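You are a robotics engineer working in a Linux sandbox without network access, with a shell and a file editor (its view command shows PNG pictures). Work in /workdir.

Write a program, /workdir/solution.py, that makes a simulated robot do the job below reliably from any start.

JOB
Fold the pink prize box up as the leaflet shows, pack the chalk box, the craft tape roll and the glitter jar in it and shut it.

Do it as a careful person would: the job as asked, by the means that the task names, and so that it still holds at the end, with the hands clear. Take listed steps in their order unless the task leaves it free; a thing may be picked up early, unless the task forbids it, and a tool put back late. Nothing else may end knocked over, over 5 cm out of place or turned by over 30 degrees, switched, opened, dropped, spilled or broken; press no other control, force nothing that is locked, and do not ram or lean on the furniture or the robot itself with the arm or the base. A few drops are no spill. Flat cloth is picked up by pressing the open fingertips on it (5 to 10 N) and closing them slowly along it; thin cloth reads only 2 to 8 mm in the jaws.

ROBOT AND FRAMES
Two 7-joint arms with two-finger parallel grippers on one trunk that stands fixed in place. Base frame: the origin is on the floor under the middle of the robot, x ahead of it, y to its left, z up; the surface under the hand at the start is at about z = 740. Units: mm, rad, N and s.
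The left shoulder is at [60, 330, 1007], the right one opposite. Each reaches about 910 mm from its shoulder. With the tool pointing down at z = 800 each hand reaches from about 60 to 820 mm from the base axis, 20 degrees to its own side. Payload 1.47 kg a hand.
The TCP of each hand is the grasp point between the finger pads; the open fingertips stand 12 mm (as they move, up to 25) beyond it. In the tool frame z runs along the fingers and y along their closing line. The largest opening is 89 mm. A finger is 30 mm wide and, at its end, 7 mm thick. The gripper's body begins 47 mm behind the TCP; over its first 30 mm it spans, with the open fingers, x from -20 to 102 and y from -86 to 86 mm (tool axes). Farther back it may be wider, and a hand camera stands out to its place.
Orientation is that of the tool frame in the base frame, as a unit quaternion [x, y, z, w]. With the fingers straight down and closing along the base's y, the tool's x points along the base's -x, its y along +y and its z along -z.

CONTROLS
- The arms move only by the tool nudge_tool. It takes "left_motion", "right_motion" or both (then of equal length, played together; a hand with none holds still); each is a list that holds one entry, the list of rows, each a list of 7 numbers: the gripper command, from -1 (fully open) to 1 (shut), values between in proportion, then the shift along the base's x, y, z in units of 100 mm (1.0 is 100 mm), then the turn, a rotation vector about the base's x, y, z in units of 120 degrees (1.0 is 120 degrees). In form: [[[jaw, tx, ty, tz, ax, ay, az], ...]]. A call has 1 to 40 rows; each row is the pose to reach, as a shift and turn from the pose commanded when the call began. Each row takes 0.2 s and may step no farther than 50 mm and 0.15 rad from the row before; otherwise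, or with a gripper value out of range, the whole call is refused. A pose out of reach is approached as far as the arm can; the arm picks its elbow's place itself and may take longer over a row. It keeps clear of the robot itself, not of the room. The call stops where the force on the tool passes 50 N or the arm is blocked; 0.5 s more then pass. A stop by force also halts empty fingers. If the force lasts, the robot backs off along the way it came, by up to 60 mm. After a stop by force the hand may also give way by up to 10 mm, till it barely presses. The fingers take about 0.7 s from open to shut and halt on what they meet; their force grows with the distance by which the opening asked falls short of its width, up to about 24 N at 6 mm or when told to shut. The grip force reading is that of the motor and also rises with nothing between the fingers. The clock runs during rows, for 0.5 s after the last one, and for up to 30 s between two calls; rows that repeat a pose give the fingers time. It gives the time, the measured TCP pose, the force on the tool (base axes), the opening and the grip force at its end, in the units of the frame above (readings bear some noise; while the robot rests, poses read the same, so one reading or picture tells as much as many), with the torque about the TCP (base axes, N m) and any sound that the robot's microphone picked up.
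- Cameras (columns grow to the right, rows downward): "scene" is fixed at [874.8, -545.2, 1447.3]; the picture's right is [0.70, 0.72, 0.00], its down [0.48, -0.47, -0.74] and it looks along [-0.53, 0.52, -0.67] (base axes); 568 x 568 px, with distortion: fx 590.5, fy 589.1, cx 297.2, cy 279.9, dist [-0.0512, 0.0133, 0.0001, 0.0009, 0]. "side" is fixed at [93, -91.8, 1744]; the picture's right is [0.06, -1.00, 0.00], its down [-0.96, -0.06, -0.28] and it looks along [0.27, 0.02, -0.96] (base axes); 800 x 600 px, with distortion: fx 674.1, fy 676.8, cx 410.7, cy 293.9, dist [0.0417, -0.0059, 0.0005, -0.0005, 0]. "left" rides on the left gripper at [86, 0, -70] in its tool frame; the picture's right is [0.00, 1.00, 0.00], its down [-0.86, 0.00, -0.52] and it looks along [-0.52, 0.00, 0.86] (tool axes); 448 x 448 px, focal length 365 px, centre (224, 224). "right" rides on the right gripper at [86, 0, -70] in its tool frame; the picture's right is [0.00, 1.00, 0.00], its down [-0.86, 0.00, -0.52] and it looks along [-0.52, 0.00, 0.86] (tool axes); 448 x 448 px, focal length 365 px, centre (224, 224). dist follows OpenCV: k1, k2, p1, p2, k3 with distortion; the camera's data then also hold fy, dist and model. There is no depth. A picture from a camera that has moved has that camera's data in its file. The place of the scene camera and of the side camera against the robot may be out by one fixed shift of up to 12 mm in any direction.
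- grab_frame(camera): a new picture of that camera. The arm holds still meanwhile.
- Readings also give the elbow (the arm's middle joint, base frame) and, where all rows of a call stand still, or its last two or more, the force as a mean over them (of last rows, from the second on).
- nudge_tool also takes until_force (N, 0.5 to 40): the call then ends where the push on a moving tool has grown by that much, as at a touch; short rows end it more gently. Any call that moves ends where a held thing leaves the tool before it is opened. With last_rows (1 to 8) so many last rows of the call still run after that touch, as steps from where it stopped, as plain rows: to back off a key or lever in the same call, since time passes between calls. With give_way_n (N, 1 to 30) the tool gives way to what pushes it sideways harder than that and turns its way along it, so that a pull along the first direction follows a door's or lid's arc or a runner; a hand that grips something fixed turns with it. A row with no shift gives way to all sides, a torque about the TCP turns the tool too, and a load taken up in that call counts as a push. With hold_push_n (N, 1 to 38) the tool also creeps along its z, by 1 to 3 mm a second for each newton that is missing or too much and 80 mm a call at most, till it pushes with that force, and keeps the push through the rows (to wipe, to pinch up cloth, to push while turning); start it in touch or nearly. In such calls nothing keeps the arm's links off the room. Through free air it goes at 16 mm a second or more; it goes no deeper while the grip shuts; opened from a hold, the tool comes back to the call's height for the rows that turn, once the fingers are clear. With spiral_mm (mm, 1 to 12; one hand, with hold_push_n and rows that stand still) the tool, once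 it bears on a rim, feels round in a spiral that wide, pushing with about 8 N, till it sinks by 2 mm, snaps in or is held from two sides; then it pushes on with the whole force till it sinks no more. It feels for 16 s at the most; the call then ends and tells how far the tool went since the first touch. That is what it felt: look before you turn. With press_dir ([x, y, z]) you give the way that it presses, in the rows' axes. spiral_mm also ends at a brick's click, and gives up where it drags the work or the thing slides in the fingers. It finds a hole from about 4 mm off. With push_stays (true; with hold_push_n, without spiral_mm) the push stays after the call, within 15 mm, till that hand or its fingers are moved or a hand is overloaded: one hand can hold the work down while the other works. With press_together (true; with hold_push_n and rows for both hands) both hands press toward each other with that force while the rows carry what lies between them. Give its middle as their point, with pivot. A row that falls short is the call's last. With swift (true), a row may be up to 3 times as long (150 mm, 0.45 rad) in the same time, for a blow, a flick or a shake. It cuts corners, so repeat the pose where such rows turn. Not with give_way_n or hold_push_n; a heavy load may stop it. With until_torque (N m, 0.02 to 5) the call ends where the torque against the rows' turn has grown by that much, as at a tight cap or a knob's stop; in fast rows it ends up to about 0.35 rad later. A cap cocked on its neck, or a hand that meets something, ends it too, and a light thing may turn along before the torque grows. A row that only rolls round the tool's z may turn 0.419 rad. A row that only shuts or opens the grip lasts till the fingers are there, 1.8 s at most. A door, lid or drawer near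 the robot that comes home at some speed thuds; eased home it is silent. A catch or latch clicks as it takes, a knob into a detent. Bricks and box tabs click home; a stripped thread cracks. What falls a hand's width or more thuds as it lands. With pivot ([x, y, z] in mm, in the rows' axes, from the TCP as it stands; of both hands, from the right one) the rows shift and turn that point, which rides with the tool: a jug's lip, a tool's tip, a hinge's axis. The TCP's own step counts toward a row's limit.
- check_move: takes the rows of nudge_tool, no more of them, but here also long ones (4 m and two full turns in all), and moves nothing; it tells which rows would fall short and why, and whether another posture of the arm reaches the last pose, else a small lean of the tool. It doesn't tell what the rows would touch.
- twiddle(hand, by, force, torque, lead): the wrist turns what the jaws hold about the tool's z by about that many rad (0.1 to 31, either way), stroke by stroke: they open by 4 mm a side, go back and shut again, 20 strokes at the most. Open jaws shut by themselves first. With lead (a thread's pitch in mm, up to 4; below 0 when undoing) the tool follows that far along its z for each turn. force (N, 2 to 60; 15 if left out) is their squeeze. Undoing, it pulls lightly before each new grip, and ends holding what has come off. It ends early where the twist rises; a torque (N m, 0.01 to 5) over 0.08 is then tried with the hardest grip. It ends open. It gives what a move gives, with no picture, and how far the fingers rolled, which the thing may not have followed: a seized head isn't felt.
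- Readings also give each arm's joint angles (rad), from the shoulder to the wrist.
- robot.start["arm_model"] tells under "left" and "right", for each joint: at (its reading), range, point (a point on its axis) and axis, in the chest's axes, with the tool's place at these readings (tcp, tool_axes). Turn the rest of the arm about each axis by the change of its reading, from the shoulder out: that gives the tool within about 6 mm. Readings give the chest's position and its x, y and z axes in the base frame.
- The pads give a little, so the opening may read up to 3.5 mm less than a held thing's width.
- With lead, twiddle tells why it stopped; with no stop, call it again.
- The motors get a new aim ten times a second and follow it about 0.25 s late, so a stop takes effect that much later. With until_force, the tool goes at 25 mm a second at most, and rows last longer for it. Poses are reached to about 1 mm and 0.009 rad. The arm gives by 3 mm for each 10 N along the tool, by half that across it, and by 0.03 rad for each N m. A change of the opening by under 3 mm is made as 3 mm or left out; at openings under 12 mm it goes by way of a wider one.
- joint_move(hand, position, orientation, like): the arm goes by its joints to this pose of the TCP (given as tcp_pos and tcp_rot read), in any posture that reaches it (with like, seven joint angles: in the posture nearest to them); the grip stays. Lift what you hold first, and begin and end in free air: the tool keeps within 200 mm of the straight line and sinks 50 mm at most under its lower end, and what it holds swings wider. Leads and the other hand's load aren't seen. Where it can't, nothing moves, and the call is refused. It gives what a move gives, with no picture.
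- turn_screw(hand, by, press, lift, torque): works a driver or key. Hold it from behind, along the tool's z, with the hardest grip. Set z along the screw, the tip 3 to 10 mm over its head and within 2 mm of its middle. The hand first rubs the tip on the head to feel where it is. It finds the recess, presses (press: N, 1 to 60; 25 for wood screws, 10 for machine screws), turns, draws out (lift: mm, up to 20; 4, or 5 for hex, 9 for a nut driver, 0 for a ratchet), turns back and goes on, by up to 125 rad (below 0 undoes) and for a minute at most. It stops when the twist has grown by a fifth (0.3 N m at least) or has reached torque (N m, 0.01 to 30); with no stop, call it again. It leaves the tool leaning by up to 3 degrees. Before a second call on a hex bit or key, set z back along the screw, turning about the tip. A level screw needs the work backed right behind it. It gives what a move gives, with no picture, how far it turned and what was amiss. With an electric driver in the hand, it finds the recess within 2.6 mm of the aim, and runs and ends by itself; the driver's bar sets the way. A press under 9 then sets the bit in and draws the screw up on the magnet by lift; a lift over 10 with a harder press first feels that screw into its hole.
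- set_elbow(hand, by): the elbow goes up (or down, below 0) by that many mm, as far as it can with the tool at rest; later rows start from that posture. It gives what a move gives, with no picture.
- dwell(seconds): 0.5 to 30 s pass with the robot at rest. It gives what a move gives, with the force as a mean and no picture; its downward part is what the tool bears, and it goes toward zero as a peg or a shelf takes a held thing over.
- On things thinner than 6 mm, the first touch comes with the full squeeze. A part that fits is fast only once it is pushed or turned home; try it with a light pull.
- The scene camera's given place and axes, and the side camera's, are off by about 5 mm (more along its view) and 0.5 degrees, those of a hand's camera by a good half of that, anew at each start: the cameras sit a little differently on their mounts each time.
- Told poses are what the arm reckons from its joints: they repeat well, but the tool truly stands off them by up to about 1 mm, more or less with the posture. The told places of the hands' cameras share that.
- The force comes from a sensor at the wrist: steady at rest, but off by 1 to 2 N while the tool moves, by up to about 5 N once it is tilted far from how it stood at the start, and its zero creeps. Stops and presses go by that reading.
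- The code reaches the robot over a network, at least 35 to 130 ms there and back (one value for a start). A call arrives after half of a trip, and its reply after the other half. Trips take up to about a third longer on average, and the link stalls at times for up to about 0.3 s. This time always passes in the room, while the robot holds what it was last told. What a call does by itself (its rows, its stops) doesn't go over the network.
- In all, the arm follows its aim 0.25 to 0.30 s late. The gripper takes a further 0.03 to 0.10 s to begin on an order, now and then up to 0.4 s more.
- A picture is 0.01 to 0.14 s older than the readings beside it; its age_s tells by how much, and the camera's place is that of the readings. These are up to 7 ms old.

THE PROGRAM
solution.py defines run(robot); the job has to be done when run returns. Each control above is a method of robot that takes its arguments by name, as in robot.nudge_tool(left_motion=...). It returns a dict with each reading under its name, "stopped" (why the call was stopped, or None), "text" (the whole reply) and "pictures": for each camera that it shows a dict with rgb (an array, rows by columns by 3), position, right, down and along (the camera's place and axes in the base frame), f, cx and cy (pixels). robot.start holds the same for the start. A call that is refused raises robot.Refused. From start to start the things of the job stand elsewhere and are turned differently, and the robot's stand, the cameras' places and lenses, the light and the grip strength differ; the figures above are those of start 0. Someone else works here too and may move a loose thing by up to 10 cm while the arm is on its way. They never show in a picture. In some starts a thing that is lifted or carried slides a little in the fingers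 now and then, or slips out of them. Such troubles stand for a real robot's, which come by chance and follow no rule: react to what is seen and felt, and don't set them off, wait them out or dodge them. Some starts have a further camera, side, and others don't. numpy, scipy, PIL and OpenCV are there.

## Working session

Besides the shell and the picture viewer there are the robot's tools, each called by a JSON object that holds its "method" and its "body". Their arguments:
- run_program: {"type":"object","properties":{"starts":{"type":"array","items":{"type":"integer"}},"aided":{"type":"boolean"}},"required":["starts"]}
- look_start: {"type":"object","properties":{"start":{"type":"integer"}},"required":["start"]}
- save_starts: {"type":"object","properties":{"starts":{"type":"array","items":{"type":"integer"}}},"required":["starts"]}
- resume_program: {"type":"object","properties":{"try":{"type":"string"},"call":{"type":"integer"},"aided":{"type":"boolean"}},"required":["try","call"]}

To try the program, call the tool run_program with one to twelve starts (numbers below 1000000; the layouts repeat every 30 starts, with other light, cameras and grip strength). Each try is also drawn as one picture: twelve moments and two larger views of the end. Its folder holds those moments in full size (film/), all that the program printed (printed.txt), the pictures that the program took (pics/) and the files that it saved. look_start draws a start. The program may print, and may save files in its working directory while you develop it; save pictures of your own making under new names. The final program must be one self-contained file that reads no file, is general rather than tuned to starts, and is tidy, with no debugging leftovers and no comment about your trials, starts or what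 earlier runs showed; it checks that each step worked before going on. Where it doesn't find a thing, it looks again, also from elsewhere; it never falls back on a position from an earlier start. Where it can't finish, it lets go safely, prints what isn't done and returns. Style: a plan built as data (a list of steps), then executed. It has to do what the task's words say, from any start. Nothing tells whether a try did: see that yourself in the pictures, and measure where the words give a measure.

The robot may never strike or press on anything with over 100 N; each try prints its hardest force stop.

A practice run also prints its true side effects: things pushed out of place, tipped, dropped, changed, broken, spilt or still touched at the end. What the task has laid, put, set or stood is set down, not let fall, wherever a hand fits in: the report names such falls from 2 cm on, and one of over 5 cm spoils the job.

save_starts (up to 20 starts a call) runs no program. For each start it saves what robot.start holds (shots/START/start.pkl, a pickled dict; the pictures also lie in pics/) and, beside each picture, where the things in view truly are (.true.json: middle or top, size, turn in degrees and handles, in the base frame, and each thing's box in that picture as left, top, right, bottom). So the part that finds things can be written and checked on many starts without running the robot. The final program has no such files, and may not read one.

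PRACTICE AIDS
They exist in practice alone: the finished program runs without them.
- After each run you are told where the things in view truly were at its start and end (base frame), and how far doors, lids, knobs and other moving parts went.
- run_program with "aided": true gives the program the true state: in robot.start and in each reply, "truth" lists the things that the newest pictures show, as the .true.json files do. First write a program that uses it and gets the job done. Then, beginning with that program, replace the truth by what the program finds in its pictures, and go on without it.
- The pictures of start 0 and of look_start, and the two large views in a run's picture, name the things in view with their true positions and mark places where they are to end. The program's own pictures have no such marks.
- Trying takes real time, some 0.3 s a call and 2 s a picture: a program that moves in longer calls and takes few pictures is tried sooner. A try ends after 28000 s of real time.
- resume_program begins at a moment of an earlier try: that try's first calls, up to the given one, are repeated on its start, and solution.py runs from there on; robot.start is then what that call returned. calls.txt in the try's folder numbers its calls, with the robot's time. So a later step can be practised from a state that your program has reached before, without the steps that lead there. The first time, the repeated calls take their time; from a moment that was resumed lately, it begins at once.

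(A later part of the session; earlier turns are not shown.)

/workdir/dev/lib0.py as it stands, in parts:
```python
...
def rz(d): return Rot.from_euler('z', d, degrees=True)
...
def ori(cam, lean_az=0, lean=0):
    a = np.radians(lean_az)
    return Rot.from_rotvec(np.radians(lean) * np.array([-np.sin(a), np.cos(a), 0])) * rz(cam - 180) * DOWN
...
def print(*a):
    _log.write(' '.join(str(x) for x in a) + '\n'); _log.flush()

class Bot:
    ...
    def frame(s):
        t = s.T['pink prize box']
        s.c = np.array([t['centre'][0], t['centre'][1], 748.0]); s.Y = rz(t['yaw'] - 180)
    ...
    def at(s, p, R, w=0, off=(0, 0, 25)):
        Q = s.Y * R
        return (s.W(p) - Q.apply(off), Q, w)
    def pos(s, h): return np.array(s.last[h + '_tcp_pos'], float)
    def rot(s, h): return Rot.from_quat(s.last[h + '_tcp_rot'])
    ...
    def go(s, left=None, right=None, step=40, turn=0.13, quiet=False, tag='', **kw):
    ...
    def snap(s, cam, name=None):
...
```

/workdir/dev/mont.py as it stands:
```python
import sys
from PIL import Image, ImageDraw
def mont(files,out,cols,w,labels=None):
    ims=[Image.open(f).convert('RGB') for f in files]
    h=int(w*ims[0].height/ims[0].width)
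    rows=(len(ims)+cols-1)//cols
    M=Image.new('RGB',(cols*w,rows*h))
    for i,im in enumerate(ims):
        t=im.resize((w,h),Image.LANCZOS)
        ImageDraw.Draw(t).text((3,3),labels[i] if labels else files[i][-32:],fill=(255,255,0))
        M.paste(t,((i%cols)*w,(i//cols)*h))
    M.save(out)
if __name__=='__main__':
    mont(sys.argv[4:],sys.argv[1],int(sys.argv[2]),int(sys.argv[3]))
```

{"method": "run_program", "body": {"starts": [0], "aided": true}}

```text
start 0: the program ran to its end; ended at 37 s after 27 calls; force stops 0; side effects: prize is still touched; picture: runs/006_start0/film.png
truly, at the start (base frame, mm): pink prize box middle [402.0, -148.0, 749.0], turned 179.0 degrees; chalk box middle [289.0, 131.0, 758.0], turned 120.0 degrees; pink prize box inside top [402.0, -150.0, 751.0], turned 179.0 degrees; craft tape roll middle [384.0, 150.0, 758.0], turned -35.0 degrees; glitter jar middle [291.0, 49.0, 760.0], turned 150.0 degrees; pink prize box back wall middle [400.0, -244.0, 749.0], turned to -0.0 degrees (shut 90.0, open 0.0); pink prize box left back ear middle [510.0, -245.0, 749.0], turned to 0.0 degrees (shut 90.0, open 0.0); project board middle [401.0, -160.0, 744.0], turned -91.0 degrees; pink prize box left side middle [512.0, -150.0, 749.0], turned to 0.0 degrees (shut 90.0, open 0.0); pink prize box lid middle [398.0, -334.0, 749.0], turned to 0.0 degrees (shut 90.0, open 0.0); pink prize box left lid wing middle [499.0, -339.0, 749.0], turned to 0.0 degrees (shut 90.0, open 0.0); pink prize box right back ear middle [290.0, -241.0, 749.0], turned to 0.0 degrees (shut 90.0, open 0.0); pink prize box right side middle [291.0, -146.0, 749.0], turned to 0.0 degrees (shut 90.0, open 0.0); pink prize box right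 lid wing middle [298.0, -336.0, 749.0], turned to 0.0 degrees (shut 90.0, open 0.0); pink prize box front wall middle [403.0, -52.0, 749.0], turned to -0.0 degrees (shut 90.0, open 0.0); pink prize box lid flap middle [397.0, -420.0, 749.0], turned to 0.0 degrees (shut 90.0, open 0.0)
truly, at the end (base frame, mm): pink prize box middle [402.0, -148.0, 749.0], turned 179.0 degrees; chalk box middle [290.0, 131.0, 758.0], turned 120.0 degrees; pink prize box inside top [402.0, -150.0, 751.0], turned 179.0 degrees; craft tape roll middle [384.0, 150.0, 758.0], turned -35.0 degrees; glitter jar middle [291.0, 49.0, 760.0], turned 150.0 degrees; pink prize box front wall middle [404.0, -53.0, 749.0], turned to 0.0 degrees (shut 90.0, open 0.0); pink prize box right side middle [291.0, -146.0, 749.0], turned to 0.0 degrees (shut 90.0, open 0.0); project board middle [402.0, -160.0, 744.0], turned -91.0 degrees; pink prize box wall top middle [404.0, -25.0, 749.0], turned to -0.0 degrees (shut 90.0, open 0.0); pink prize box right back ear middle [290.0, -242.0, 750.0], turned to 0.0 degrees (shut 90.0, open 0.0); pink prize box left front ear middle [514.0, -53.0, 749.0], turned to 0.0 degrees (shut 90.0, open 0.0); pink prize box inner wall middle [405.0, 2.0, 749.0], turned to -0.0 degrees (shut 90.0, open 0.0); pink prize box left side middle [513.0, -150.0, 749.0], turned to 0.0 degrees (shut 90.0, open 0.0); pink prize box right front ear middle [293.0, -49.0, 750.0], turned to 0.0 degrees (shut 90.0, open 0.0); pink prize box back wall middle [400.0, -244.0, 749.0], turned to 0.0 degrees (shut 90.0, open 0.0); pink prize box right lid wing middle [298.0, -336.0, 749.0], turned to -0.0 degrees (shut 90.0, open 0.0)
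truly, parts that move: pink prize box back wall turns from 90 (shut) to 0 (open) degrees: -0 at the start, -0 to -0 on the way, 0 at the end; pink prize box left back ear turns from 90 (shut) to 0 (open) degrees: 0 at the start, 0 to 0 on the way, 0 at the end; pink prize box left side turns from 90 (shut) to 0 (open) degrees: 0 at the start, 0 to 0 on the way, 0 at the end; pink prize box lid turns from 90 (shut) to 0 (open) degrees: 0 at the start, 0 to 0 on the way, 0 at the end; pink prize box left lid wing turns from 90 (shut) to 0 (open) degrees: 0 at the start, 0 to 0 on the way, 0 at the end; pink prize box right back ear turns from 90 (shut) to 0 (open) degrees: 0 at the start, 0 to 0 on the way, 0 at the end; pink prize box right side turns from 90 (shut) to 0 (open) degrees: 0 at the start, 0 to 0 on the way, 0 at the end; pink prize box right lid wing turns from 90 (shut) to 0 (open) degrees: 0 at the start, 0 to 0 on the way, -0 at the end
```

```bash
cd /workdir; R=$(ls -d runs/* | tail -1); cat $R/log.txt
```

```text
#3  l tip [20.2, 39.4, 10.6] err 20.6 F [-0.1, 0.9, 0.9] w 0.0 | ~box 402 -148 749 y179 t0 stopped in row 4 (left hand): touch
#4  l tip [20.2, 39.4, 10.1] err 3.5 F [-2.0, 3.1, 7.9] w 0.0 | ~box 402 -148 749 y179 t0
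#5 snap 01 scene ~box 402 -148 749 y179 t0
#6  r tip [-146.3, -30.2, 1.2] err 0.7 F [0.3, 0.2, -0.1] w 0.0 | ~box 402 -148 749 y179 t0
#7  r tip [-141.5, -30.6, 0.7] err 0.8 F [-0.1, 0.3, 0.3] w 0.0 | ~box 402 -148 749 y179 t0
#8  r tip [-140.4, -30.7, 1.2] err 1.0 F [-1.1, -0.1, 1.6] w 0.0 | ~box 402 -148 749 y179 t0
#9  r tip [-140.3, -30.7, 1.2] err 1.6 F [-0.7, 0.0, 1.4] w 0.0 | ~box 402 -148 749 y179 t0
#10  r tip [-139.4, -30.4, 1.7] err 1.8 F [-2.9, -0.3, 4.5] w 0.0 | ~box 402 -148 749 y179 t0
#11 2 r tip [-139.0, -30.3, 2.7] err 1.2 F [-0.2, 0.5, -0.2] w 0.0 | ~box 402 -148 749 y179 t0
#12 4 r tip [-139.3, -30.1, 3.8] err 1.5 F [-0.3, 0.2, -0.4] w 0.0 | ~box 402 -148 749 y179 t0
#13 6 r tip [-138.5, -29.9, 5.5] err 0.9 F [-0.7, 0.1, -0.3] w 0.0 | ~box 402 -148 749 y179 t0
#14 10 r tip [-137.4, -30.3, 8.8] err 0.4 F [-0.1, 0.1, 0.2] w 0.0 | ~box 402 -148 749 y179 t0
#15 15 r tip [-137.5, -30.0, 12.6] err 1.2 F [-0.2, 0.1, -0.2] w 0.0 | ~box 402 -148 749 y179 t0
#16 20 r tip [-136.1, -30.2, 16.6] err 1.0 F [-0.3, 0.2, -0.5] w 0.0 | ~box 402 -148 749 y179 t0
#17 30 r tip [-132.1, -30.2, 24.6] err 0.7 F [0.0, 0.1, -0.1] w 0.0 | ~box 402 -148 749 y179 t0
#18 snap 02 scene ~box 402 -148 749 y179 t0
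#19  r tip [-125.5, -30.0, 23.3] err 0.9 F [-0.3, -0.1, 0.0] w 0.0 | ~box 402 -148 749 y179 t0
#20  r tip [-115.4, -30.0, 23.8] err 0.5 F [-0.1, 0.3, 0.3] w 0.0 | ~box 402 -148 749 y179 t0
#21  r tip [-105.2, -30.2, 23.7] err 0.4 F [-0.6, 0.4, 0.2] w 0.0 | ~box 402 -148 749 y179 t0
#22  r tip [-100.4, -30.1, 23.5] err 0.7 F [-0.4, 0.3, 0.3] w 0.0 | ~box 402 -148 749 y179 t0
#23  r tip [-95.2, -30.2, 23.7] err 0.4 F [-0.4, 0.4, 0.0] w 0.0 | ~box 402 -148 749 y179 t0
#24 back r tip [-145.9, -30.2, 23.5] err 1.1 F [0.0, 0.1, 0.1] w 0.0 | ~box 402 -148 749 y179 t0
#25 later r tip [-146.2, -30.8, 23.9] err 0.8 F [-0.1, 0.2, 0.1] w 0.0 | ~box 402 -148 749 y179 t0
#26 snap 03 scene ~box 402 -148 749 y179 t0
```

```bash
cd /workdir; cat > dev/e3.py <<'E'

def run(robot):
    b = Bot(robot); b.frame()
    b.go(left=[((400, 250, 1050), ori(-90), 89), (None, ori(0), 89), (None, ori(90), 89)], right=[((330, -330, 1050), ori(180), 0)], quiet=True)
    b.go(left=[((400, 0, 1100), ori(90, 90, 30), 89)])
    cam = b.pos('left') + b.rot('left').apply([86, 0, -70])
    d = b.rot('left').apply([-0.28, 0, 0.96])
    tip = cam + 170 * d
    print(cam, d, tip)
    def T(R, w, dd=0): return (tip + dd * d - R.apply([0, 0, 25]), R, w)
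    R1 = ori(-90, -90, 44)
    R2 = ori(180, -90, 44)
    b.go(right=[((400, -250, 950), R2, 0), T(R2, 0)])
    b.snap('left')
    b.go(right=[T(R2 * rz(90), 0)])
    b.snap('left')
    for w in (30, 60, 89):
        b.go(right=[T(R2 * rz(90), w)] * 3)
        b.snap('left')
    b.go(right=[T(R2 * rz(90), 0, 130)] * 3)
    b.snap('left')
    b.go(right=[T(R2 * rz(90), 89, 130)] * 3)
    b.snap('left')
    b.go(right=[T(R2, 0, 130)] * 3)
    b.snap('left')
    b.snap('right')
E
cat dev/lib0.py dev/e3.py > solution.py
```

```text
(no output)
```

{"method": "run_program", "body": {"starts": [0]}}

```text
start 0: the program crashed; ended at 0 s after 0 calls; force stops 0; side effects: none; picture: runs/007_start0/film.png
truly, at the start (base frame, mm): pink prize box middle [402.0, -148.0, 749.0], turned 179.0 degrees; chalk box middle [289.0, 131.0, 758.0], turned 120.0 degrees; pink prize box inside top [402.0, -150.0, 751.0], turned 179.0 degrees; craft tape roll middle [384.0, 150.0, 758.0], turned -35.0 degrees; glitter jar middle [291.0, 49.0, 760.0], turned 150.0 degrees; pink prize box back wall middle [400.0, -244.0, 749.0], turned to -0.0 degrees (shut 90.0, open 0.0); pink prize box left back ear middle [510.0, -245.0, 749.0], turned to 0.0 degrees (shut 90.0, open 0.0); project board middle [401.0, -160.0, 744.0], turned -91.0 degrees; pink prize box left side middle [512.0, -150.0, 749.0], turned to 0.0 degrees (shut 90.0, open 0.0); pink prize box lid middle [398.0, -334.0, 749.0], turned to 0.0 degrees (shut 90.0, open 0.0); pink prize box left lid wing middle [499.0, -339.0, 749.0], turned to 0.0 degrees (shut 90.0, open 0.0); pink prize box right back ear middle [290.0, -241.0, 749.0], turned to 0.0 degrees (shut 90.0, open 0.0); pink prize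 box right side middle [291.0, -146.0, 749.0], turned to 0.0 degrees (shut 90.0, open 0.0); pink prize box right lid wing middle [298.0, -336.0, 749.0], turned to 0.0 degrees (shut 90.0, open 0.0); pink prize box front wall middle [403.0, -52.0, 749.0], turned to -0.0 degrees (shut 90.0, open 0.0); pink prize box lid flap middle [397.0, -420.0, 749.0], turned to 0.0 degrees (shut 90.0, open 0.0)
truly, at the end (base frame, mm): pink prize box middle [402.0, -148.0, 749.0], turned 179.0 degrees; chalk box middle [289.0, 131.0, 758.0], turned 120.0 degrees; pink prize box inside top [402.0, -150.0, 751.0], turned 179.0 degrees; craft tape roll middle [384.0, 150.0, 758.0], turned -35.0 degrees; glitter jar middle [291.0, 49.0, 760.0], turned 150.0 degrees; pink prize box back wall middle [400.0, -244.0, 749.0], turned to -0.0 degrees (shut 90.0, open 0.0); pink prize box left back ear middle [510.0, -245.0, 749.0], turned to 0.0 degrees (shut 90.0, open 0.0); project board middle [401.0, -160.0, 744.0], turned -91.0 degrees; pink prize box left side middle [512.0, -150.0, 749.0], turned to 0.0 degrees (shut 90.0, open 0.0); pink prize box lid middle [398.0, -334.0, 749.0], turned to 0.0 degrees (shut 90.0, open 0.0); pink prize box left lid wing middle [499.0, -339.0, 749.0], turned to 0.0 degrees (shut 90.0, open 0.0); pink prize box right back ear middle [290.0, -241.0, 749.0], turned to 0.0 degrees (shut 90.0, open 0.0); pink prize box right side middle [291.0, -146.0, 749.0], turned to 0.0 degrees (shut 90.0, open 0.0); pink prize box right lid wing middle [298.0, -336.0, 749.0], turned to 0.0 degrees (shut 90.0, open 0.0); pink prize box front wall middle [403.0, -52.0, 749.0], turned to -0.0 degrees (shut 90.0, open 0.0); pink prize box lid flap middle [397.0, -420.0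, 749.0], turned to 0.0 degrees (shut 90.0, open 0.0)
truly, parts that move: pink prize box back wall turns from 90 (shut) to 0 (open) degrees: -0 at the start, -0 to -0 on the way, -0 at the end; pink prize box left back ear turns from 90 (shut) to 0 (open) degrees: 0 at the start, 0 to 0 on the way, 0 at the end; pink prize box left side turns from 90 (shut) to 0 (open) degrees: 0 at the start, 0 to 0 on the way, 0 at the end; pink prize box lid turns from 90 (shut) to 0 (open) degrees: 0 at the start, 0 to 0 on the way, 0 at the end; pink prize box left lid wing turns from 90 (shut) to 0 (open) degrees: 0 at the start, 0 to 0 on the way, 0 at the end; pink prize box right back ear turns from 90 (shut) to 0 (open) degrees: 0 at the start, 0 to 0 on the way, 0 at the end; pink prize box right side turns from 90 (shut) to 0 (open) degrees: 0 at the start, 0 to 0 on the way, 0 at the end; pink prize box right lid wing turns from 90 (shut) to 0 (open) degrees: 0 at the start, 0 to 0 on the way, 0 at the end
Traceback (most recent call last):
  File "solution.py", line 103, in run
    b = Bot(robot); b.frame()
                    ~~~~~~~^^
  File "solution.py", line 35, in frame
    t = s.T['pink prize box']
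        ~~~^^^^^^^^^^^^^^^^^^
KeyError: 'pink prize box'
```

```bash
cd /workdir; R=$(ls -d runs/* | tail -1); cat $R/log.txt; tail -5 $R/printed.txt
```

```text
                    ~~~~~~~^^
  File "solution.py", line 35, in frame
    t = s.T['pink prize box']
        ~~~^^^^^^^^^^^^^^^^^^
KeyError: 'pink prize box'
```

{"method": "run_program", "body": {"starts": [0], "aided": true}}

```text
start 0: the program ran to its end; ended at 31 s after 19 calls; force stops 0; side effects: none; picture: runs/008_start0/film.png
truly, at the start (base frame, mm): pink prize box middle [402.0, -148.0, 749.0], turned 179.0 degrees; chalk box middle [289.0, 131.0, 758.0], turned 120.0 degrees; pink prize box inside top [402.0, -150.0, 751.0], turned 179.0 degrees; craft tape roll middle [384.0, 150.0, 758.0], turned -35.0 degrees; glitter jar middle [291.0, 49.0, 760.0], turned 150.0 degrees; pink prize box back wall middle [400.0, -244.0, 749.0], turned to -0.0 degrees (shut 90.0, open 0.0); pink prize box left back ear middle [510.0, -245.0, 749.0], turned to 0.0 degrees (shut 90.0, open 0.0); project board middle [401.0, -160.0, 744.0], turned -91.0 degrees; pink prize box left side middle [512.0, -150.0, 749.0], turned to 0.0 degrees (shut 90.0, open 0.0); pink prize box lid middle [398.0, -334.0, 749.0], turned to 0.0 degrees (shut 90.0, open 0.0); pink prize box left lid wing middle [499.0, -339.0, 749.0], turned to 0.0 degrees (shut 90.0, open 0.0); pink prize box right back ear middle [290.0, -241.0, 749.0], turned to 0.0 degrees (shut 90.0, open 0.0); pink prize box right side middle [291.0, -146.0, 749.0], turned to 0.0 degrees (shut 90.0, open 0.0); pink prize box right lid wing middle [298.0, -336.0, 749.0], turned to 0.0 degrees (shut 90.0, open 0.0); pink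 prize box front wall middle [403.0, -52.0, 749.0], turned to -0.0 degrees (shut 90.0, open 0.0); pink prize box lid flap middle [397.0, -420.0, 749.0], turned to 0.0 degrees (shut 90.0, open 0.0)
truly, at the end (base frame, mm): pink prize box middle [402.0, -148.0, 749.0], turned 179.0 degrees; chalk box middle [289.0, 131.0, 758.0], turned 120.0 degrees; pink prize box inside top [402.0, -150.0, 751.0], turned 179.0 degrees; craft tape roll middle [384.0, 150.0, 758.0], turned -35.0 degrees; glitter jar middle [291.0, 49.0, 760.0], turned 150.0 degrees; project board middle [401.0, -160.0, 744.0], turned -91.0 degrees; pink prize box front wall middle [403.0, -52.0, 749.0], turned to -0.0 degrees (shut 90.0, open 0.0); pink prize box wall top middle [404.0, -25.0, 749.0], turned to -0.0 degrees (shut 90.0, open 0.0); pink prize box right side middle [291.0, -146.0, 749.0], turned to 0.0 degrees (shut 90.0, open 0.0); pink prize box left side middle [512.0, -150.0, 749.0], turned to 0.0 degrees (shut 90.0, open 0.0); pink prize box back wall middle [400.0, -244.0, 749.0], turned to -0.0 degrees (shut 90.0, open 0.0); pink prize box inner wall middle [404.0, 2.0, 749.0], turned to 0.0 degrees (shut 90.0, open 0.0); pink prize box right front ear middle [293.0, -49.0, 749.0], turned to -0.0 degrees (shut 90.0, open 0.0); pink prize box left front ear middle [514.0, -53.0, 749.0], turned to -0.0 degrees (shut 90.0, open 0.0); pink prize box right back ear middle [290.0, -241.0, 749.0], turned to 0.0 degrees (shut 90.0, open 0.0); pink prize box left back ear middle [510.0, -245.0, 749.0], turned to 0.0 degrees (shut 90.0, open 0.0)
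truly, parts that move: pink prize box back wall turns from 90 (shut) to 0 (open) degrees: -0 at the start, -0 to -0 on the way, -0 at the end; pink prize box left back ear turns from 90 (shut) to 0 (open) degrees: 0 at the start, 0 to 0 on the way, 0 at the end; pink prize box left side turns from 90 (shut) to 0 (open) degrees: 0 at the start, 0 to 0 on the way, 0 at the end; pink prize box lid turns from 90 (shut) to 0 (open) degrees: 0 at the start, 0 to 0 on the way, 0 at the end; pink prize box left lid wing turns from 90 (shut) to 0 (open) degrees: 0 at the start, 0 to 0 on the way, 0 at the end; pink prize box right back ear turns from 90 (shut) to 0 (open) degrees: 0 at the start, 0 to 0 on the way, 0 at the end; pink prize box right side turns from 90 (shut) to 0 (open) degrees: 0 at the start, 0 to 0 on the way, 0 at the end; pink prize box right lid wing turns from 90 (shut) to 0 (open) degrees: 0 at the start, 0 to 0 on the way, 0 at the end
```

```bash
cd /workdir; R=$(ls -d runs/* | tail -1); cat $R/log.txt; tail -5 $R/printed.txt; python3 dev/mont.py dev/m1.png 3 600 $R/v_*.png
```

```text
#2  l tip [-4.0, 134.9, 330.7] err 0.8 F [-0.3, 1.0, -0.3] w 88.8 | ~box 402 -148 749 y179 t0
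[ 400.10723193  108.85344865 1118.17372836] [ 0.00362895 -0.72152222 -0.69238177] [ 400.72415338  -13.80532816 1000.46882667]
#3  r tip [-3.1, 133.1, 252.5] err 1.1 F [-0.5, -0.2, -0.7] w 0.0 | ~box 402 -148 749 y179 t0
#4 snap 01 left ~box 402 -148 749 y179 t0
#5  r tip [-4.0, 133.6, 252.9] err 0.8 F [-0.4, -0.1, -0.9] w 0.0 | ~box 402 -148 749 y179 t0
#6 snap 02 left ~box 402 -148 749 y179 t0
#7  r tip [-4.1, 133.6, 252.8] err 0.8 F [-0.4, -0.1, -0.9] w 30.0 | ~box 402 -148 749 y179 t0
#8 snap 03 left ~box 402 -148 749 y179 t0
#9  r tip [-4.1, 133.6, 252.8] err 0.8 F [-0.4, -0.1, -0.8] w 60.0 | ~box 402 -148 749 y179 t0
#10 snap 04 left ~box 402 -148 749 y179 t0
#11  r tip [-4.1, 133.6, 252.8] err 0.8 F [-0.3, -0.1, -0.8] w 88.8 | ~box 402 -148 749 y179 t0
#12 snap 05 left ~box 402 -148 749 y179 t0
#13  r tip [-2.3, 40.1, 162.4] err 0.9 F [-0.3, 0.4, -0.8] w 0.0 | ~box 402 -148 749 y179 t0
#14 snap 06 left ~box 402 -148 749 y179 t0
#15  r tip [-2.3, 40.2, 162.5] err 0.8 F [-0.5, 0.5, -0.9] w 88.8 | ~box 402 -148 749 y179 t0
#16 snap 07 left ~box 402 -148 749 y179 t0
#17  r tip [-1.2, 40.1, 162.9] err 0.6 F [-0.6, 0.2, -1.0] w 0.0 | ~box 402 -148 749 y179 t0
#18 snap 08 left ~box 402 -148 749 y179 t0
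#19 snap 09 right ~box 402 -148 749 y179 t0
```

View /workdir/dev/m1.png

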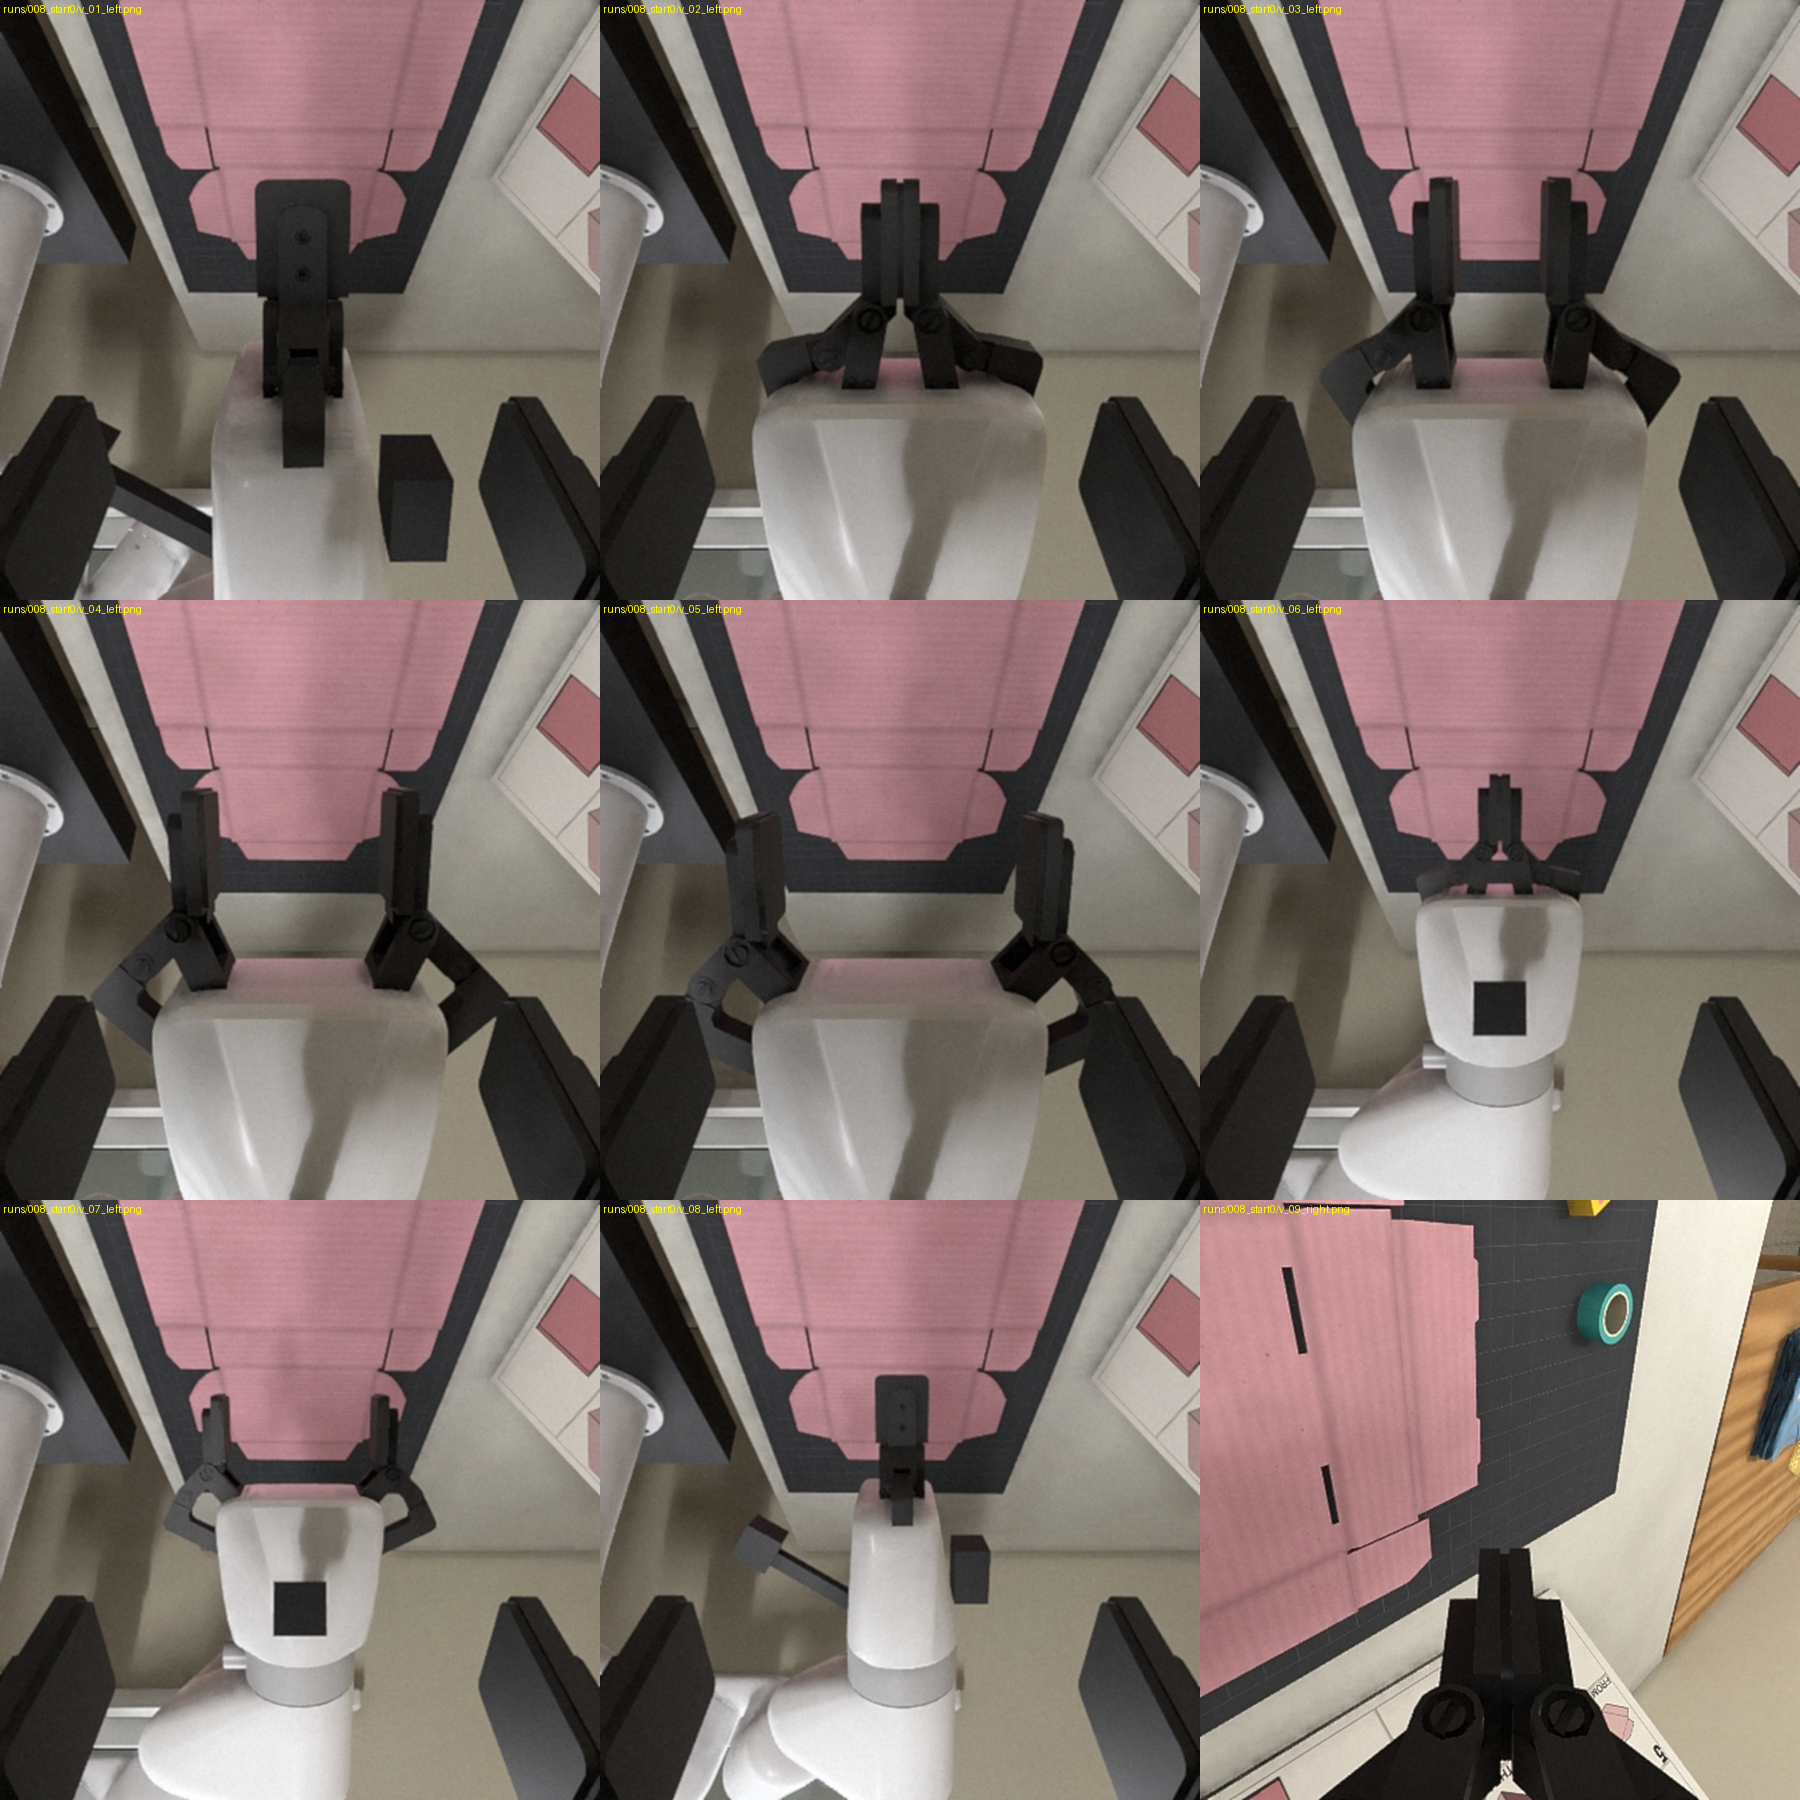

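```bash
cd /workdir
cat >> dev/lib0.py <<'E'

def tipz(w): return 25 + np.sqrt(55 ** 2 - (w / 2 - 8.8) ** 2) - 54.3
E
cat > dev/e2.py <<'E'

def run(robot):
    b = Bot(robot); b.frame()
    b.go(left=[((420, 250, 1050), ori(-90), 0), (None, ori(0), 0), (None, ori(80), 0)], right=[((330, -330, 1050), ori(90), 0), (None, ori(0), 0), (None, ori(-90), 0)], quiet=True)
    L = ori(90, 70, 35)
    R = ori(-90, 180, 5)
    w = 60
    off = (0, -w / 2, tipz(w))
    if R.apply(off)[0] > 0: off = (0, w / 2, tipz(w))
    def P(u, z): return b.at((u, -20, z), R, w, off)
    b.go(left=[b.at((30, 40, 150), L), b.at((30, 40, 16), L)], right=[P(-140, 100), P(-140, 8)], quiet=True)
    b.go(left=[b.at((30, 40, -10), L)], step=3, until_force=5)
    p = b.tip('left')
    b.go(left=[b.at(p - (0, 0, 4), L)])
    b.snap('scene')
    b.go(right=[P(-140, -6)], step=2, until_force=3)
    z = b.tip('right', off)[2] + 0.3
    print(b.tip('right', off))
    for u in (-136, -134.5, -133.5, -132.5):
        b.go(right=[P(u, z)])
        print(b.tip('right', off))
    for a in (2, 4, 6, 10, 15, 20, 30):
        t = np.radians(a)
        b.go(right=[P(u + 47 * (1 - np.cos(t)), z + 47 * np.sin(t))], step=2, tag=str(a))
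    b.snap('scene')
    for u in (-120, -110, -100, -94, -88, -84):
        b.go(right=[P(u, 24)], step=5, tag=u)
    b.go(right=[P(-125, 24)], step=10, tag='back')
    robot.dwell(seconds=3)
    b.go(right=[P(-126, 24)], step=10, tag='later')
    b.snap('scene')
E
cat dev/lib0.py dev/e2.py > solution.py
```

```text
(no output)
```

{"method": "run_program", "body": {"starts": [0], "aided": true}}

```text
start 0: the program ran to its end; ended at 39 s after 28 calls; force stops 0; side effects: prize is still touched; picture: runs/009_start0/film.png
truly, at the start (base frame, mm): pink prize box middle [402.0, -148.0, 749.0], turned 179.0 degrees; chalk box middle [289.0, 131.0, 758.0], turned 120.0 degrees; pink prize box inside top [402.0, -150.0, 751.0], turned 179.0 degrees; craft tape roll middle [384.0, 150.0, 758.0], turned -35.0 degrees; glitter jar middle [291.0, 49.0, 760.0], turned 150.0 degrees; pink prize box back wall middle [400.0, -244.0, 749.0], turned to -0.0 degrees (shut 90.0, open 0.0); pink prize box left back ear middle [510.0, -245.0, 749.0], turned to 0.0 degrees (shut 90.0, open 0.0); project board middle [401.0, -160.0, 744.0], turned -91.0 degrees; pink prize box left side middle [512.0, -150.0, 749.0], turned to 0.0 degrees (shut 90.0, open 0.0); pink prize box lid middle [398.0, -334.0, 749.0], turned to 0.0 degrees (shut 90.0, open 0.0); pink prize box left lid wing middle [499.0, -339.0, 749.0], turned to 0.0 degrees (shut 90.0, open 0.0); pink prize box right back ear middle [290.0, -241.0, 749.0], turned to 0.0 degrees (shut 90.0, open 0.0); pink prize box right side middle [291.0, -146.0, 749.0], turned to 0.0 degrees (shut 90.0, open 0.0); pink prize box right lid wing middle [298.0, -336.0, 749.0], turned to 0.0 degrees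 (shut 90.0, open 0.0); pink prize box front wall middle [403.0, -52.0, 749.0], turned to -0.0 degrees (shut 90.0, open 0.0); pink prize box lid flap middle [397.0, -420.0, 749.0], turned to 0.0 degrees (shut 90.0, open 0.0)
truly, at the end (base frame, mm): pink prize box middle [403.0, -148.0, 749.0], turned 179.0 degrees; chalk box middle [289.0, 131.0, 758.0], turned 120.0 degrees; pink prize box inside top [403.0, -150.0, 751.0], turned 179.0 degrees; craft tape roll middle [384.0, 150.0, 758.0], turned -35.0 degrees; glitter jar middle [291.0, 49.0, 760.0], turned 150.0 degrees; pink prize box right side middle [292.0, -146.0, 750.0], turned to 1.1 degrees (shut 90.0, open 0.0); pink prize box front wall middle [404.0, -52.0, 750.0], turned to 0.0 degrees (shut 90.0, open 0.0); project board middle [401.0, -160.0, 744.0], turned -91.0 degrees; pink prize box wall top middle [405.0, -25.0, 750.0], turned to -0.0 degrees (shut 90.0, open 0.0); pink prize box right back ear middle [291.0, -241.0, 750.0], turned to 0.0 degrees (shut 90.0, open 0.0); pink prize box left front ear middle [515.0, -52.0, 750.0], turned to 0.0 degrees (shut 90.0, open 0.0); pink prize box left side middle [513.0, -150.0, 750.0], turned to 0.1 degrees (shut 90.0, open 0.0); pink prize box inner wall middle [405.0, 2.0, 750.0], turned to -0.0 degrees (shut 90.0, open 0.0); pink prize box right front ear middle [294.0, -49.0, 750.0], turned to 0.0 degrees (shut 90.0, open 0.0); pink prize box back wall middle [401.0, -244.0, 749.0], turned to -0.0 degrees (shut 90.0, open 0.0); pink prize box left back ear middle [512.0, -245.0, 750.0], turned to -0.0 degrees (shut 90.0, open 0.0)
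truly, parts that move: pink prize box back wall turns from 90 (shut) to 0 (open) degrees: -0 at the start, -0 to -0 on the way, -0 at the end; pink prize box left back ear turns from 90 (shut) to 0 (open) degrees: 0 at the start, 0 to 0 on the way, -0 at the end; pink prize box left side turns from 90 (shut) to 0 (open) degrees: 0 at the start, 0 to 0.1 on the way, 0.1 at the end; pink prize box lid turns from 90 (shut) to 0 (open) degrees: 0 at the start, 0 to 0 on the way, 0 at the end; pink prize box left lid wing turns from 90 (shut) to 0 (open) degrees: 0 at the start, 0 to 0 on the way, 0 at the end; pink prize box right back ear turns from 90 (shut) to 0 (open) degrees: 0 at the start, 0 to 0 on the way, 0 at the end; pink prize box right side turns from 90 (shut) to 0 (open) degrees: 0 at the start, 0 to 1.8 on the way, 1.1 at the end; pink prize box right lid wing turns from 90 (shut) to 0 (open) degrees: 0 at the start, 0 to 0 on the way, 0 at the end
```

```bash
cd /workdir; R=$(ls -d runs/* | tail -1); cat $R/log.txt
```

```text
#3  l tip [30.0, 39.2, 10.6] err 20.6 F [-0.2, 0.9, 1.3] w 0.0 | ~box 402 -148 749 y179 t0 stopped in row 4 (left hand): touch
#4  l tip [30.1, 39.4, 9.8] err 3.2 F [-1.9, 2.8, 7.4] w 0.0 | ~box 402 -148 749 y179 t0
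#5 snap 01 scene ~box 402 -148 749 y179 t0
#6  r tip [-109.8, -19.5, -1.0] err 5.9 F [0.1, -0.2, 1.3] w 60.0 | ~box 402 -148 749 y179 t0 stopped in row 6 (right hand): touch
[-1.39983334e+02 -1.93971443e+01  2.44881688e-02]
#7  r tip [-105.9, -20.4, -1.1] err 0.7 F [-0.3, 0.0, -0.1] w 60.0 | ~box 402 -148 749 y179 t0
[-1.36066475e+02 -2.03289276e+01 -7.55118312e-02]
#8  r tip [-104.7, -20.0, -1.0] err 0.5 F [-0.1, 0.0, -0.2] w 60.0 | ~box 402 -148 749 y179 t0
[-1.34873639e+02 -1.99080456e+01  2.44881688e-02]
#9  r tip [-104.2, -21.0, -1.2] err 1.4 F [-1.1, 0.3, 0.1] w 60.4 | ~box 402 -148 749 y179 t0
[-134.35626263  -20.8991671    -0.17551183]
#10  r tip [-103.4, -21.0, -1.4] err 1.6 F [-2.3, 0.0, 0.4] w 60.4 | ~box 403 -148 749 y179 t0
[-133.5900432   -20.99979666   -0.33631595]
#11 2 r tip [-102.9, -20.8, 0.9] err 0.9 F [-2.0, -0.4, -0.9] w 60.4 | SR=2 ~box 403 -148 750 y179 t0
#12 4 r tip [-102.1, -20.6, 2.3] err 0.7 F [-0.2, 0.5, 0.2] w 60.0 | SR=1 ~box 403 -148 749 y179 t0
#13 6 r tip [-102.1, -20.4, 4.6] err 0.5 F [-0.1, 0.1, 0.0] w 60.0 | SR=1 ~box 403 -148 749 y179 t0
#14 10 r tip [-102.2, -20.2, 7.4] err 0.7 F [-0.1, 0.1, 0.2] w 60.0 | SR=1 ~box 403 -148 749 y179 t0
#15 15 r tip [-100.5, -20.5, 11.0] err 0.9 F [0.2, 0.1, -0.5] w 60.0 | SR=1 ~box 403 -148 749 y179 t0
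#16 20 r tip [-99.5, -20.1, 15.3] err 0.3 F [0.1, 0.3, -0.2] w 60.0 | SR=1 ~box 403 -148 749 y179 t0
#17 30 r tip [-96.8, -20.7, 22.4] err 1.1 F [-0.2, 0.3, 0.0] w 60.0 | SR=1 ~box 403 -148 749 y179 t0
#18 snap 02 scene SR=1 ~box 403 -148 749 y179 t0
#19 -120 r tip [-90.1, -20.8, 22.7] err 0.9 F [-0.2, 0.1, -0.1] w 60.0 | SR=1 ~box 403 -148 749 y179 t0
#20 -110 r tip [-80.1, -20.5, 22.5] err 0.8 F [-0.5, 0.2, 0.3] w 60.0 | SR=1 ~box 403 -148 749 y179 t0
#21 -100 r tip [-70.4, -20.6, 22.5] err 1.0 F [-0.5, 0.2, 0.4] w 60.0 | SR=1 ~box 403 -148 749 y179 t0
#22 -94 r tip [-63.6, -20.4, 22.5] err 0.8 F [-0.3, 0.1, 0.2] w 60.0 | SR=1 ~box 403 -148 749 y179 t0
#23 -88 r tip [-58.2, -21.0, 22.5] err 1.2 F [-0.2, 0.3, 0.4] w 60.0 | SR=1 ~box 403 -148 749 y179 t0
#24 -84 r tip [-53.7, -20.4, 22.7] err 0.6 F [-0.3, 0.1, 0.2] w 60.0 | SR=1 ~box 403 -148 749 y179 t0
#25 back r tip [-94.7, -20.7, 22.4] err 1.1 F [-0.1, 0.3, 0.1] w 60.0 | SR=1 ~box 403 -148 749 y179 t0
#26 later r tip [-96.0, -20.9, 22.4] err 1.2 F [-0.2, 0.3, 0.1] w 60.0 | SR=1 ~box 403 -148 749 y179 t0
#27 snap 03 scene SR=1 ~box 403 -148 749 y179 t0
```

```bash
cd /workdir; cat > dev/e2.py <<'E'

def run(robot):
    b = Bot(robot); b.frame()
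    b.go(left=[((420, 250, 1050), ori(-90), 0), (None, ori(0), 0), (None, ori(80), 0)], right=[((330, -330, 1050), ori(90), 0), (None, ori(0), 0), (None, ori(-90), 0)], quiet=True)
    L = ori(90, 70, 35)
    R = ori(-90, 180, 6)
    w = 60
    off = (0, -w / 2, tipz(w))
    if R.apply(off)[0] > 0: off = (0, w / 2, tipz(w))
    def P(u, z): return b.at((u, -10, z), R, w, off)
    b.go(left=[b.at((30, 20, 150), L), b.at((30, 20, 16), L)], right=[P(-140, 100), P(-140, 8)], quiet=True)
    b.go(left=[b.at((30, 20, -10), L)], step=3, until_force=5)
    p = b.tip('left')
    b.go(left=[b.at(p - (0, 0, 7), L)])
    b.snap('scene')
    b.go(right=[P(-140, -6)], step=2, until_force=3)
    z = b.tip('right', off)[2] + 0.3
    for u in (-134.5, -132.5, -131, -129.5):
        b.go(right=[P(u, z)])
        print(b.tip('right', off).round(1))
    for a in (2, 4, 6, 10, 15, 20, 30):
        t = np.radians(a)
        b.go(right=[P(u + 47 * (1 - np.cos(t)), z + 47 * np.sin(t))], step=2, tag=str(a))
    b.snap('scene')
    for u in (-120, -110, -100, -94, -88, -84):
        b.go(right=[P(u, 24)], step=5, tag=u)
    b.go(right=[P(-115, 24)], step=10, tag='back')
    robot.dwell(seconds=3)
    b.go(right=[P(-116, 24)], step=10, tag='later')
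    b.snap('scene')
E
cat dev/lib0.py dev/e2.py > solution.py
```

```text
(no output)
```

{"method": "run_program", "body": {"starts": [0], "aided": true}}

```text
start 0: the program ran to its end; ended at 38 s after 28 calls; force stops 0; side effects: prize is still touched; picture: runs/010_start0/film.png
truly, at the start (base frame, mm): pink prize box middle [402.0, -148.0, 749.0], turned 179.0 degrees; chalk box middle [289.0, 131.0, 758.0], turned 120.0 degrees; pink prize box inside top [402.0, -150.0, 751.0], turned 179.0 degrees; craft tape roll middle [384.0, 150.0, 758.0], turned -35.0 degrees; glitter jar middle [291.0, 49.0, 760.0], turned 150.0 degrees; pink prize box back wall middle [400.0, -244.0, 749.0], turned to -0.0 degrees (shut 90.0, open 0.0); pink prize box left back ear middle [510.0, -245.0, 749.0], turned to 0.0 degrees (shut 90.0, open 0.0); project board middle [401.0, -160.0, 744.0], turned -91.0 degrees; pink prize box left side middle [512.0, -150.0, 749.0], turned to 0.0 degrees (shut 90.0, open 0.0); pink prize box lid middle [398.0, -334.0, 749.0], turned to 0.0 degrees (shut 90.0, open 0.0); pink prize box left lid wing middle [499.0, -339.0, 749.0], turned to 0.0 degrees (shut 90.0, open 0.0); pink prize box right back ear middle [290.0, -241.0, 749.0], turned to 0.0 degrees (shut 90.0, open 0.0); pink prize box right side middle [291.0, -146.0, 749.0], turned to 0.0 degrees (shut 90.0, open 0.0); pink prize box right lid wing middle [298.0, -336.0, 749.0], turned to 0.0 degrees (shut 90.0, open 0.0); pink prize box front wall middle [403.0, -52.0, 749.0], turned to -0.0 degrees (shut 90.0, open 0.0); pink prize box lid flap middle [397.0, -420.0, 749.0], turned to 0.0 degrees (shut 90.0, open 0.0)
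truly, at the end (base frame, mm): pink prize box middle [406.0, -148.0, 749.0], turned 179.0 degrees; chalk box middle [289.0, 131.0, 758.0], turned 120.0 degrees; pink prize box inside top [406.0, -150.0, 751.0], turned 179.0 degrees; craft tape roll middle [384.0, 150.0, 758.0], turned -35.0 degrees; glitter jar middle [291.0, 49.0, 760.0], turned 150.0 degrees; pink prize box right side middle [295.0, -146.0, 750.0], turned to 1.1 degrees (shut 90.0, open 0.0); project board middle [402.0, -160.0, 744.0], turned -91.0 degrees; pink prize box front wall middle [408.0, -52.0, 749.0], turned to 0.0 degrees (shut 90.0, open 0.0); pink prize box left side middle [517.0, -150.0, 750.0], turned to 0.0 degrees (shut 90.0, open 0.0); pink prize box right back ear middle [294.0, -241.0, 750.0], turned to 0.0 degrees (shut 90.0, open 0.0); pink prize box wall top middle [408.0, -25.0, 750.0], turned to -0.0 degrees (shut 90.0, open 0.0); pink prize box left front ear middle [518.0, -53.0, 750.0], turned to 0.0 degrees (shut 90.0, open 0.0); pink prize box right front ear middle [297.0, -49.0, 750.0], turned to 0.0 degrees (shut 90.0, open 0.0); pink prize box inner wall middle [409.0, 2.0, 750.0], turned to -0.0 degrees (shut 90.0, open 0.0); pink prize box back wall middle [404.0, -244.0, 749.0], turned to -0.0 degrees (shut 90.0, open 0.0); pink prize box left back ear middle [515.0, -245.0, 750.0], turned to 0.0 degrees (shut 90.0, open 0.0)
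truly, parts that move: pink prize box back wall turns from 90 (shut) to 0 (open) degrees: -0 at the start, -0 to -0 on the way, -0 at the end; pink prize box left back ear turns from 90 (shut) to 0 (open) degrees: 0 at the start, 0 to 0 on the way, 0 at the end; pink prize box left side turns from 90 (shut) to 0 (open) degrees: 0 at the start, 0 to 0 on the way, 0 at the end; pink prize box lid turns from 90 (shut) to 0 (open) degrees: 0 at the start, 0 to 0 on the way, 0 at the end; pink prize box left lid wing turns from 90 (shut) to 0 (open) degrees: 0 at the start, 0 to 0 on the way, 0 at the end; pink prize box right back ear turns from 90 (shut) to 0 (open) degrees: 0 at the start, 0 to 0 on the way, 0 at the end; pink prize box right side turns from 90 (shut) to 0 (open) degrees: 0 at the start, 0 to 1.6 on the way, 1.1 at the end; pink prize box right lid wing turns from 90 (shut) to 0 (open) degrees: 0 at the start, 0 to 0 on the way, 0 at the end
```

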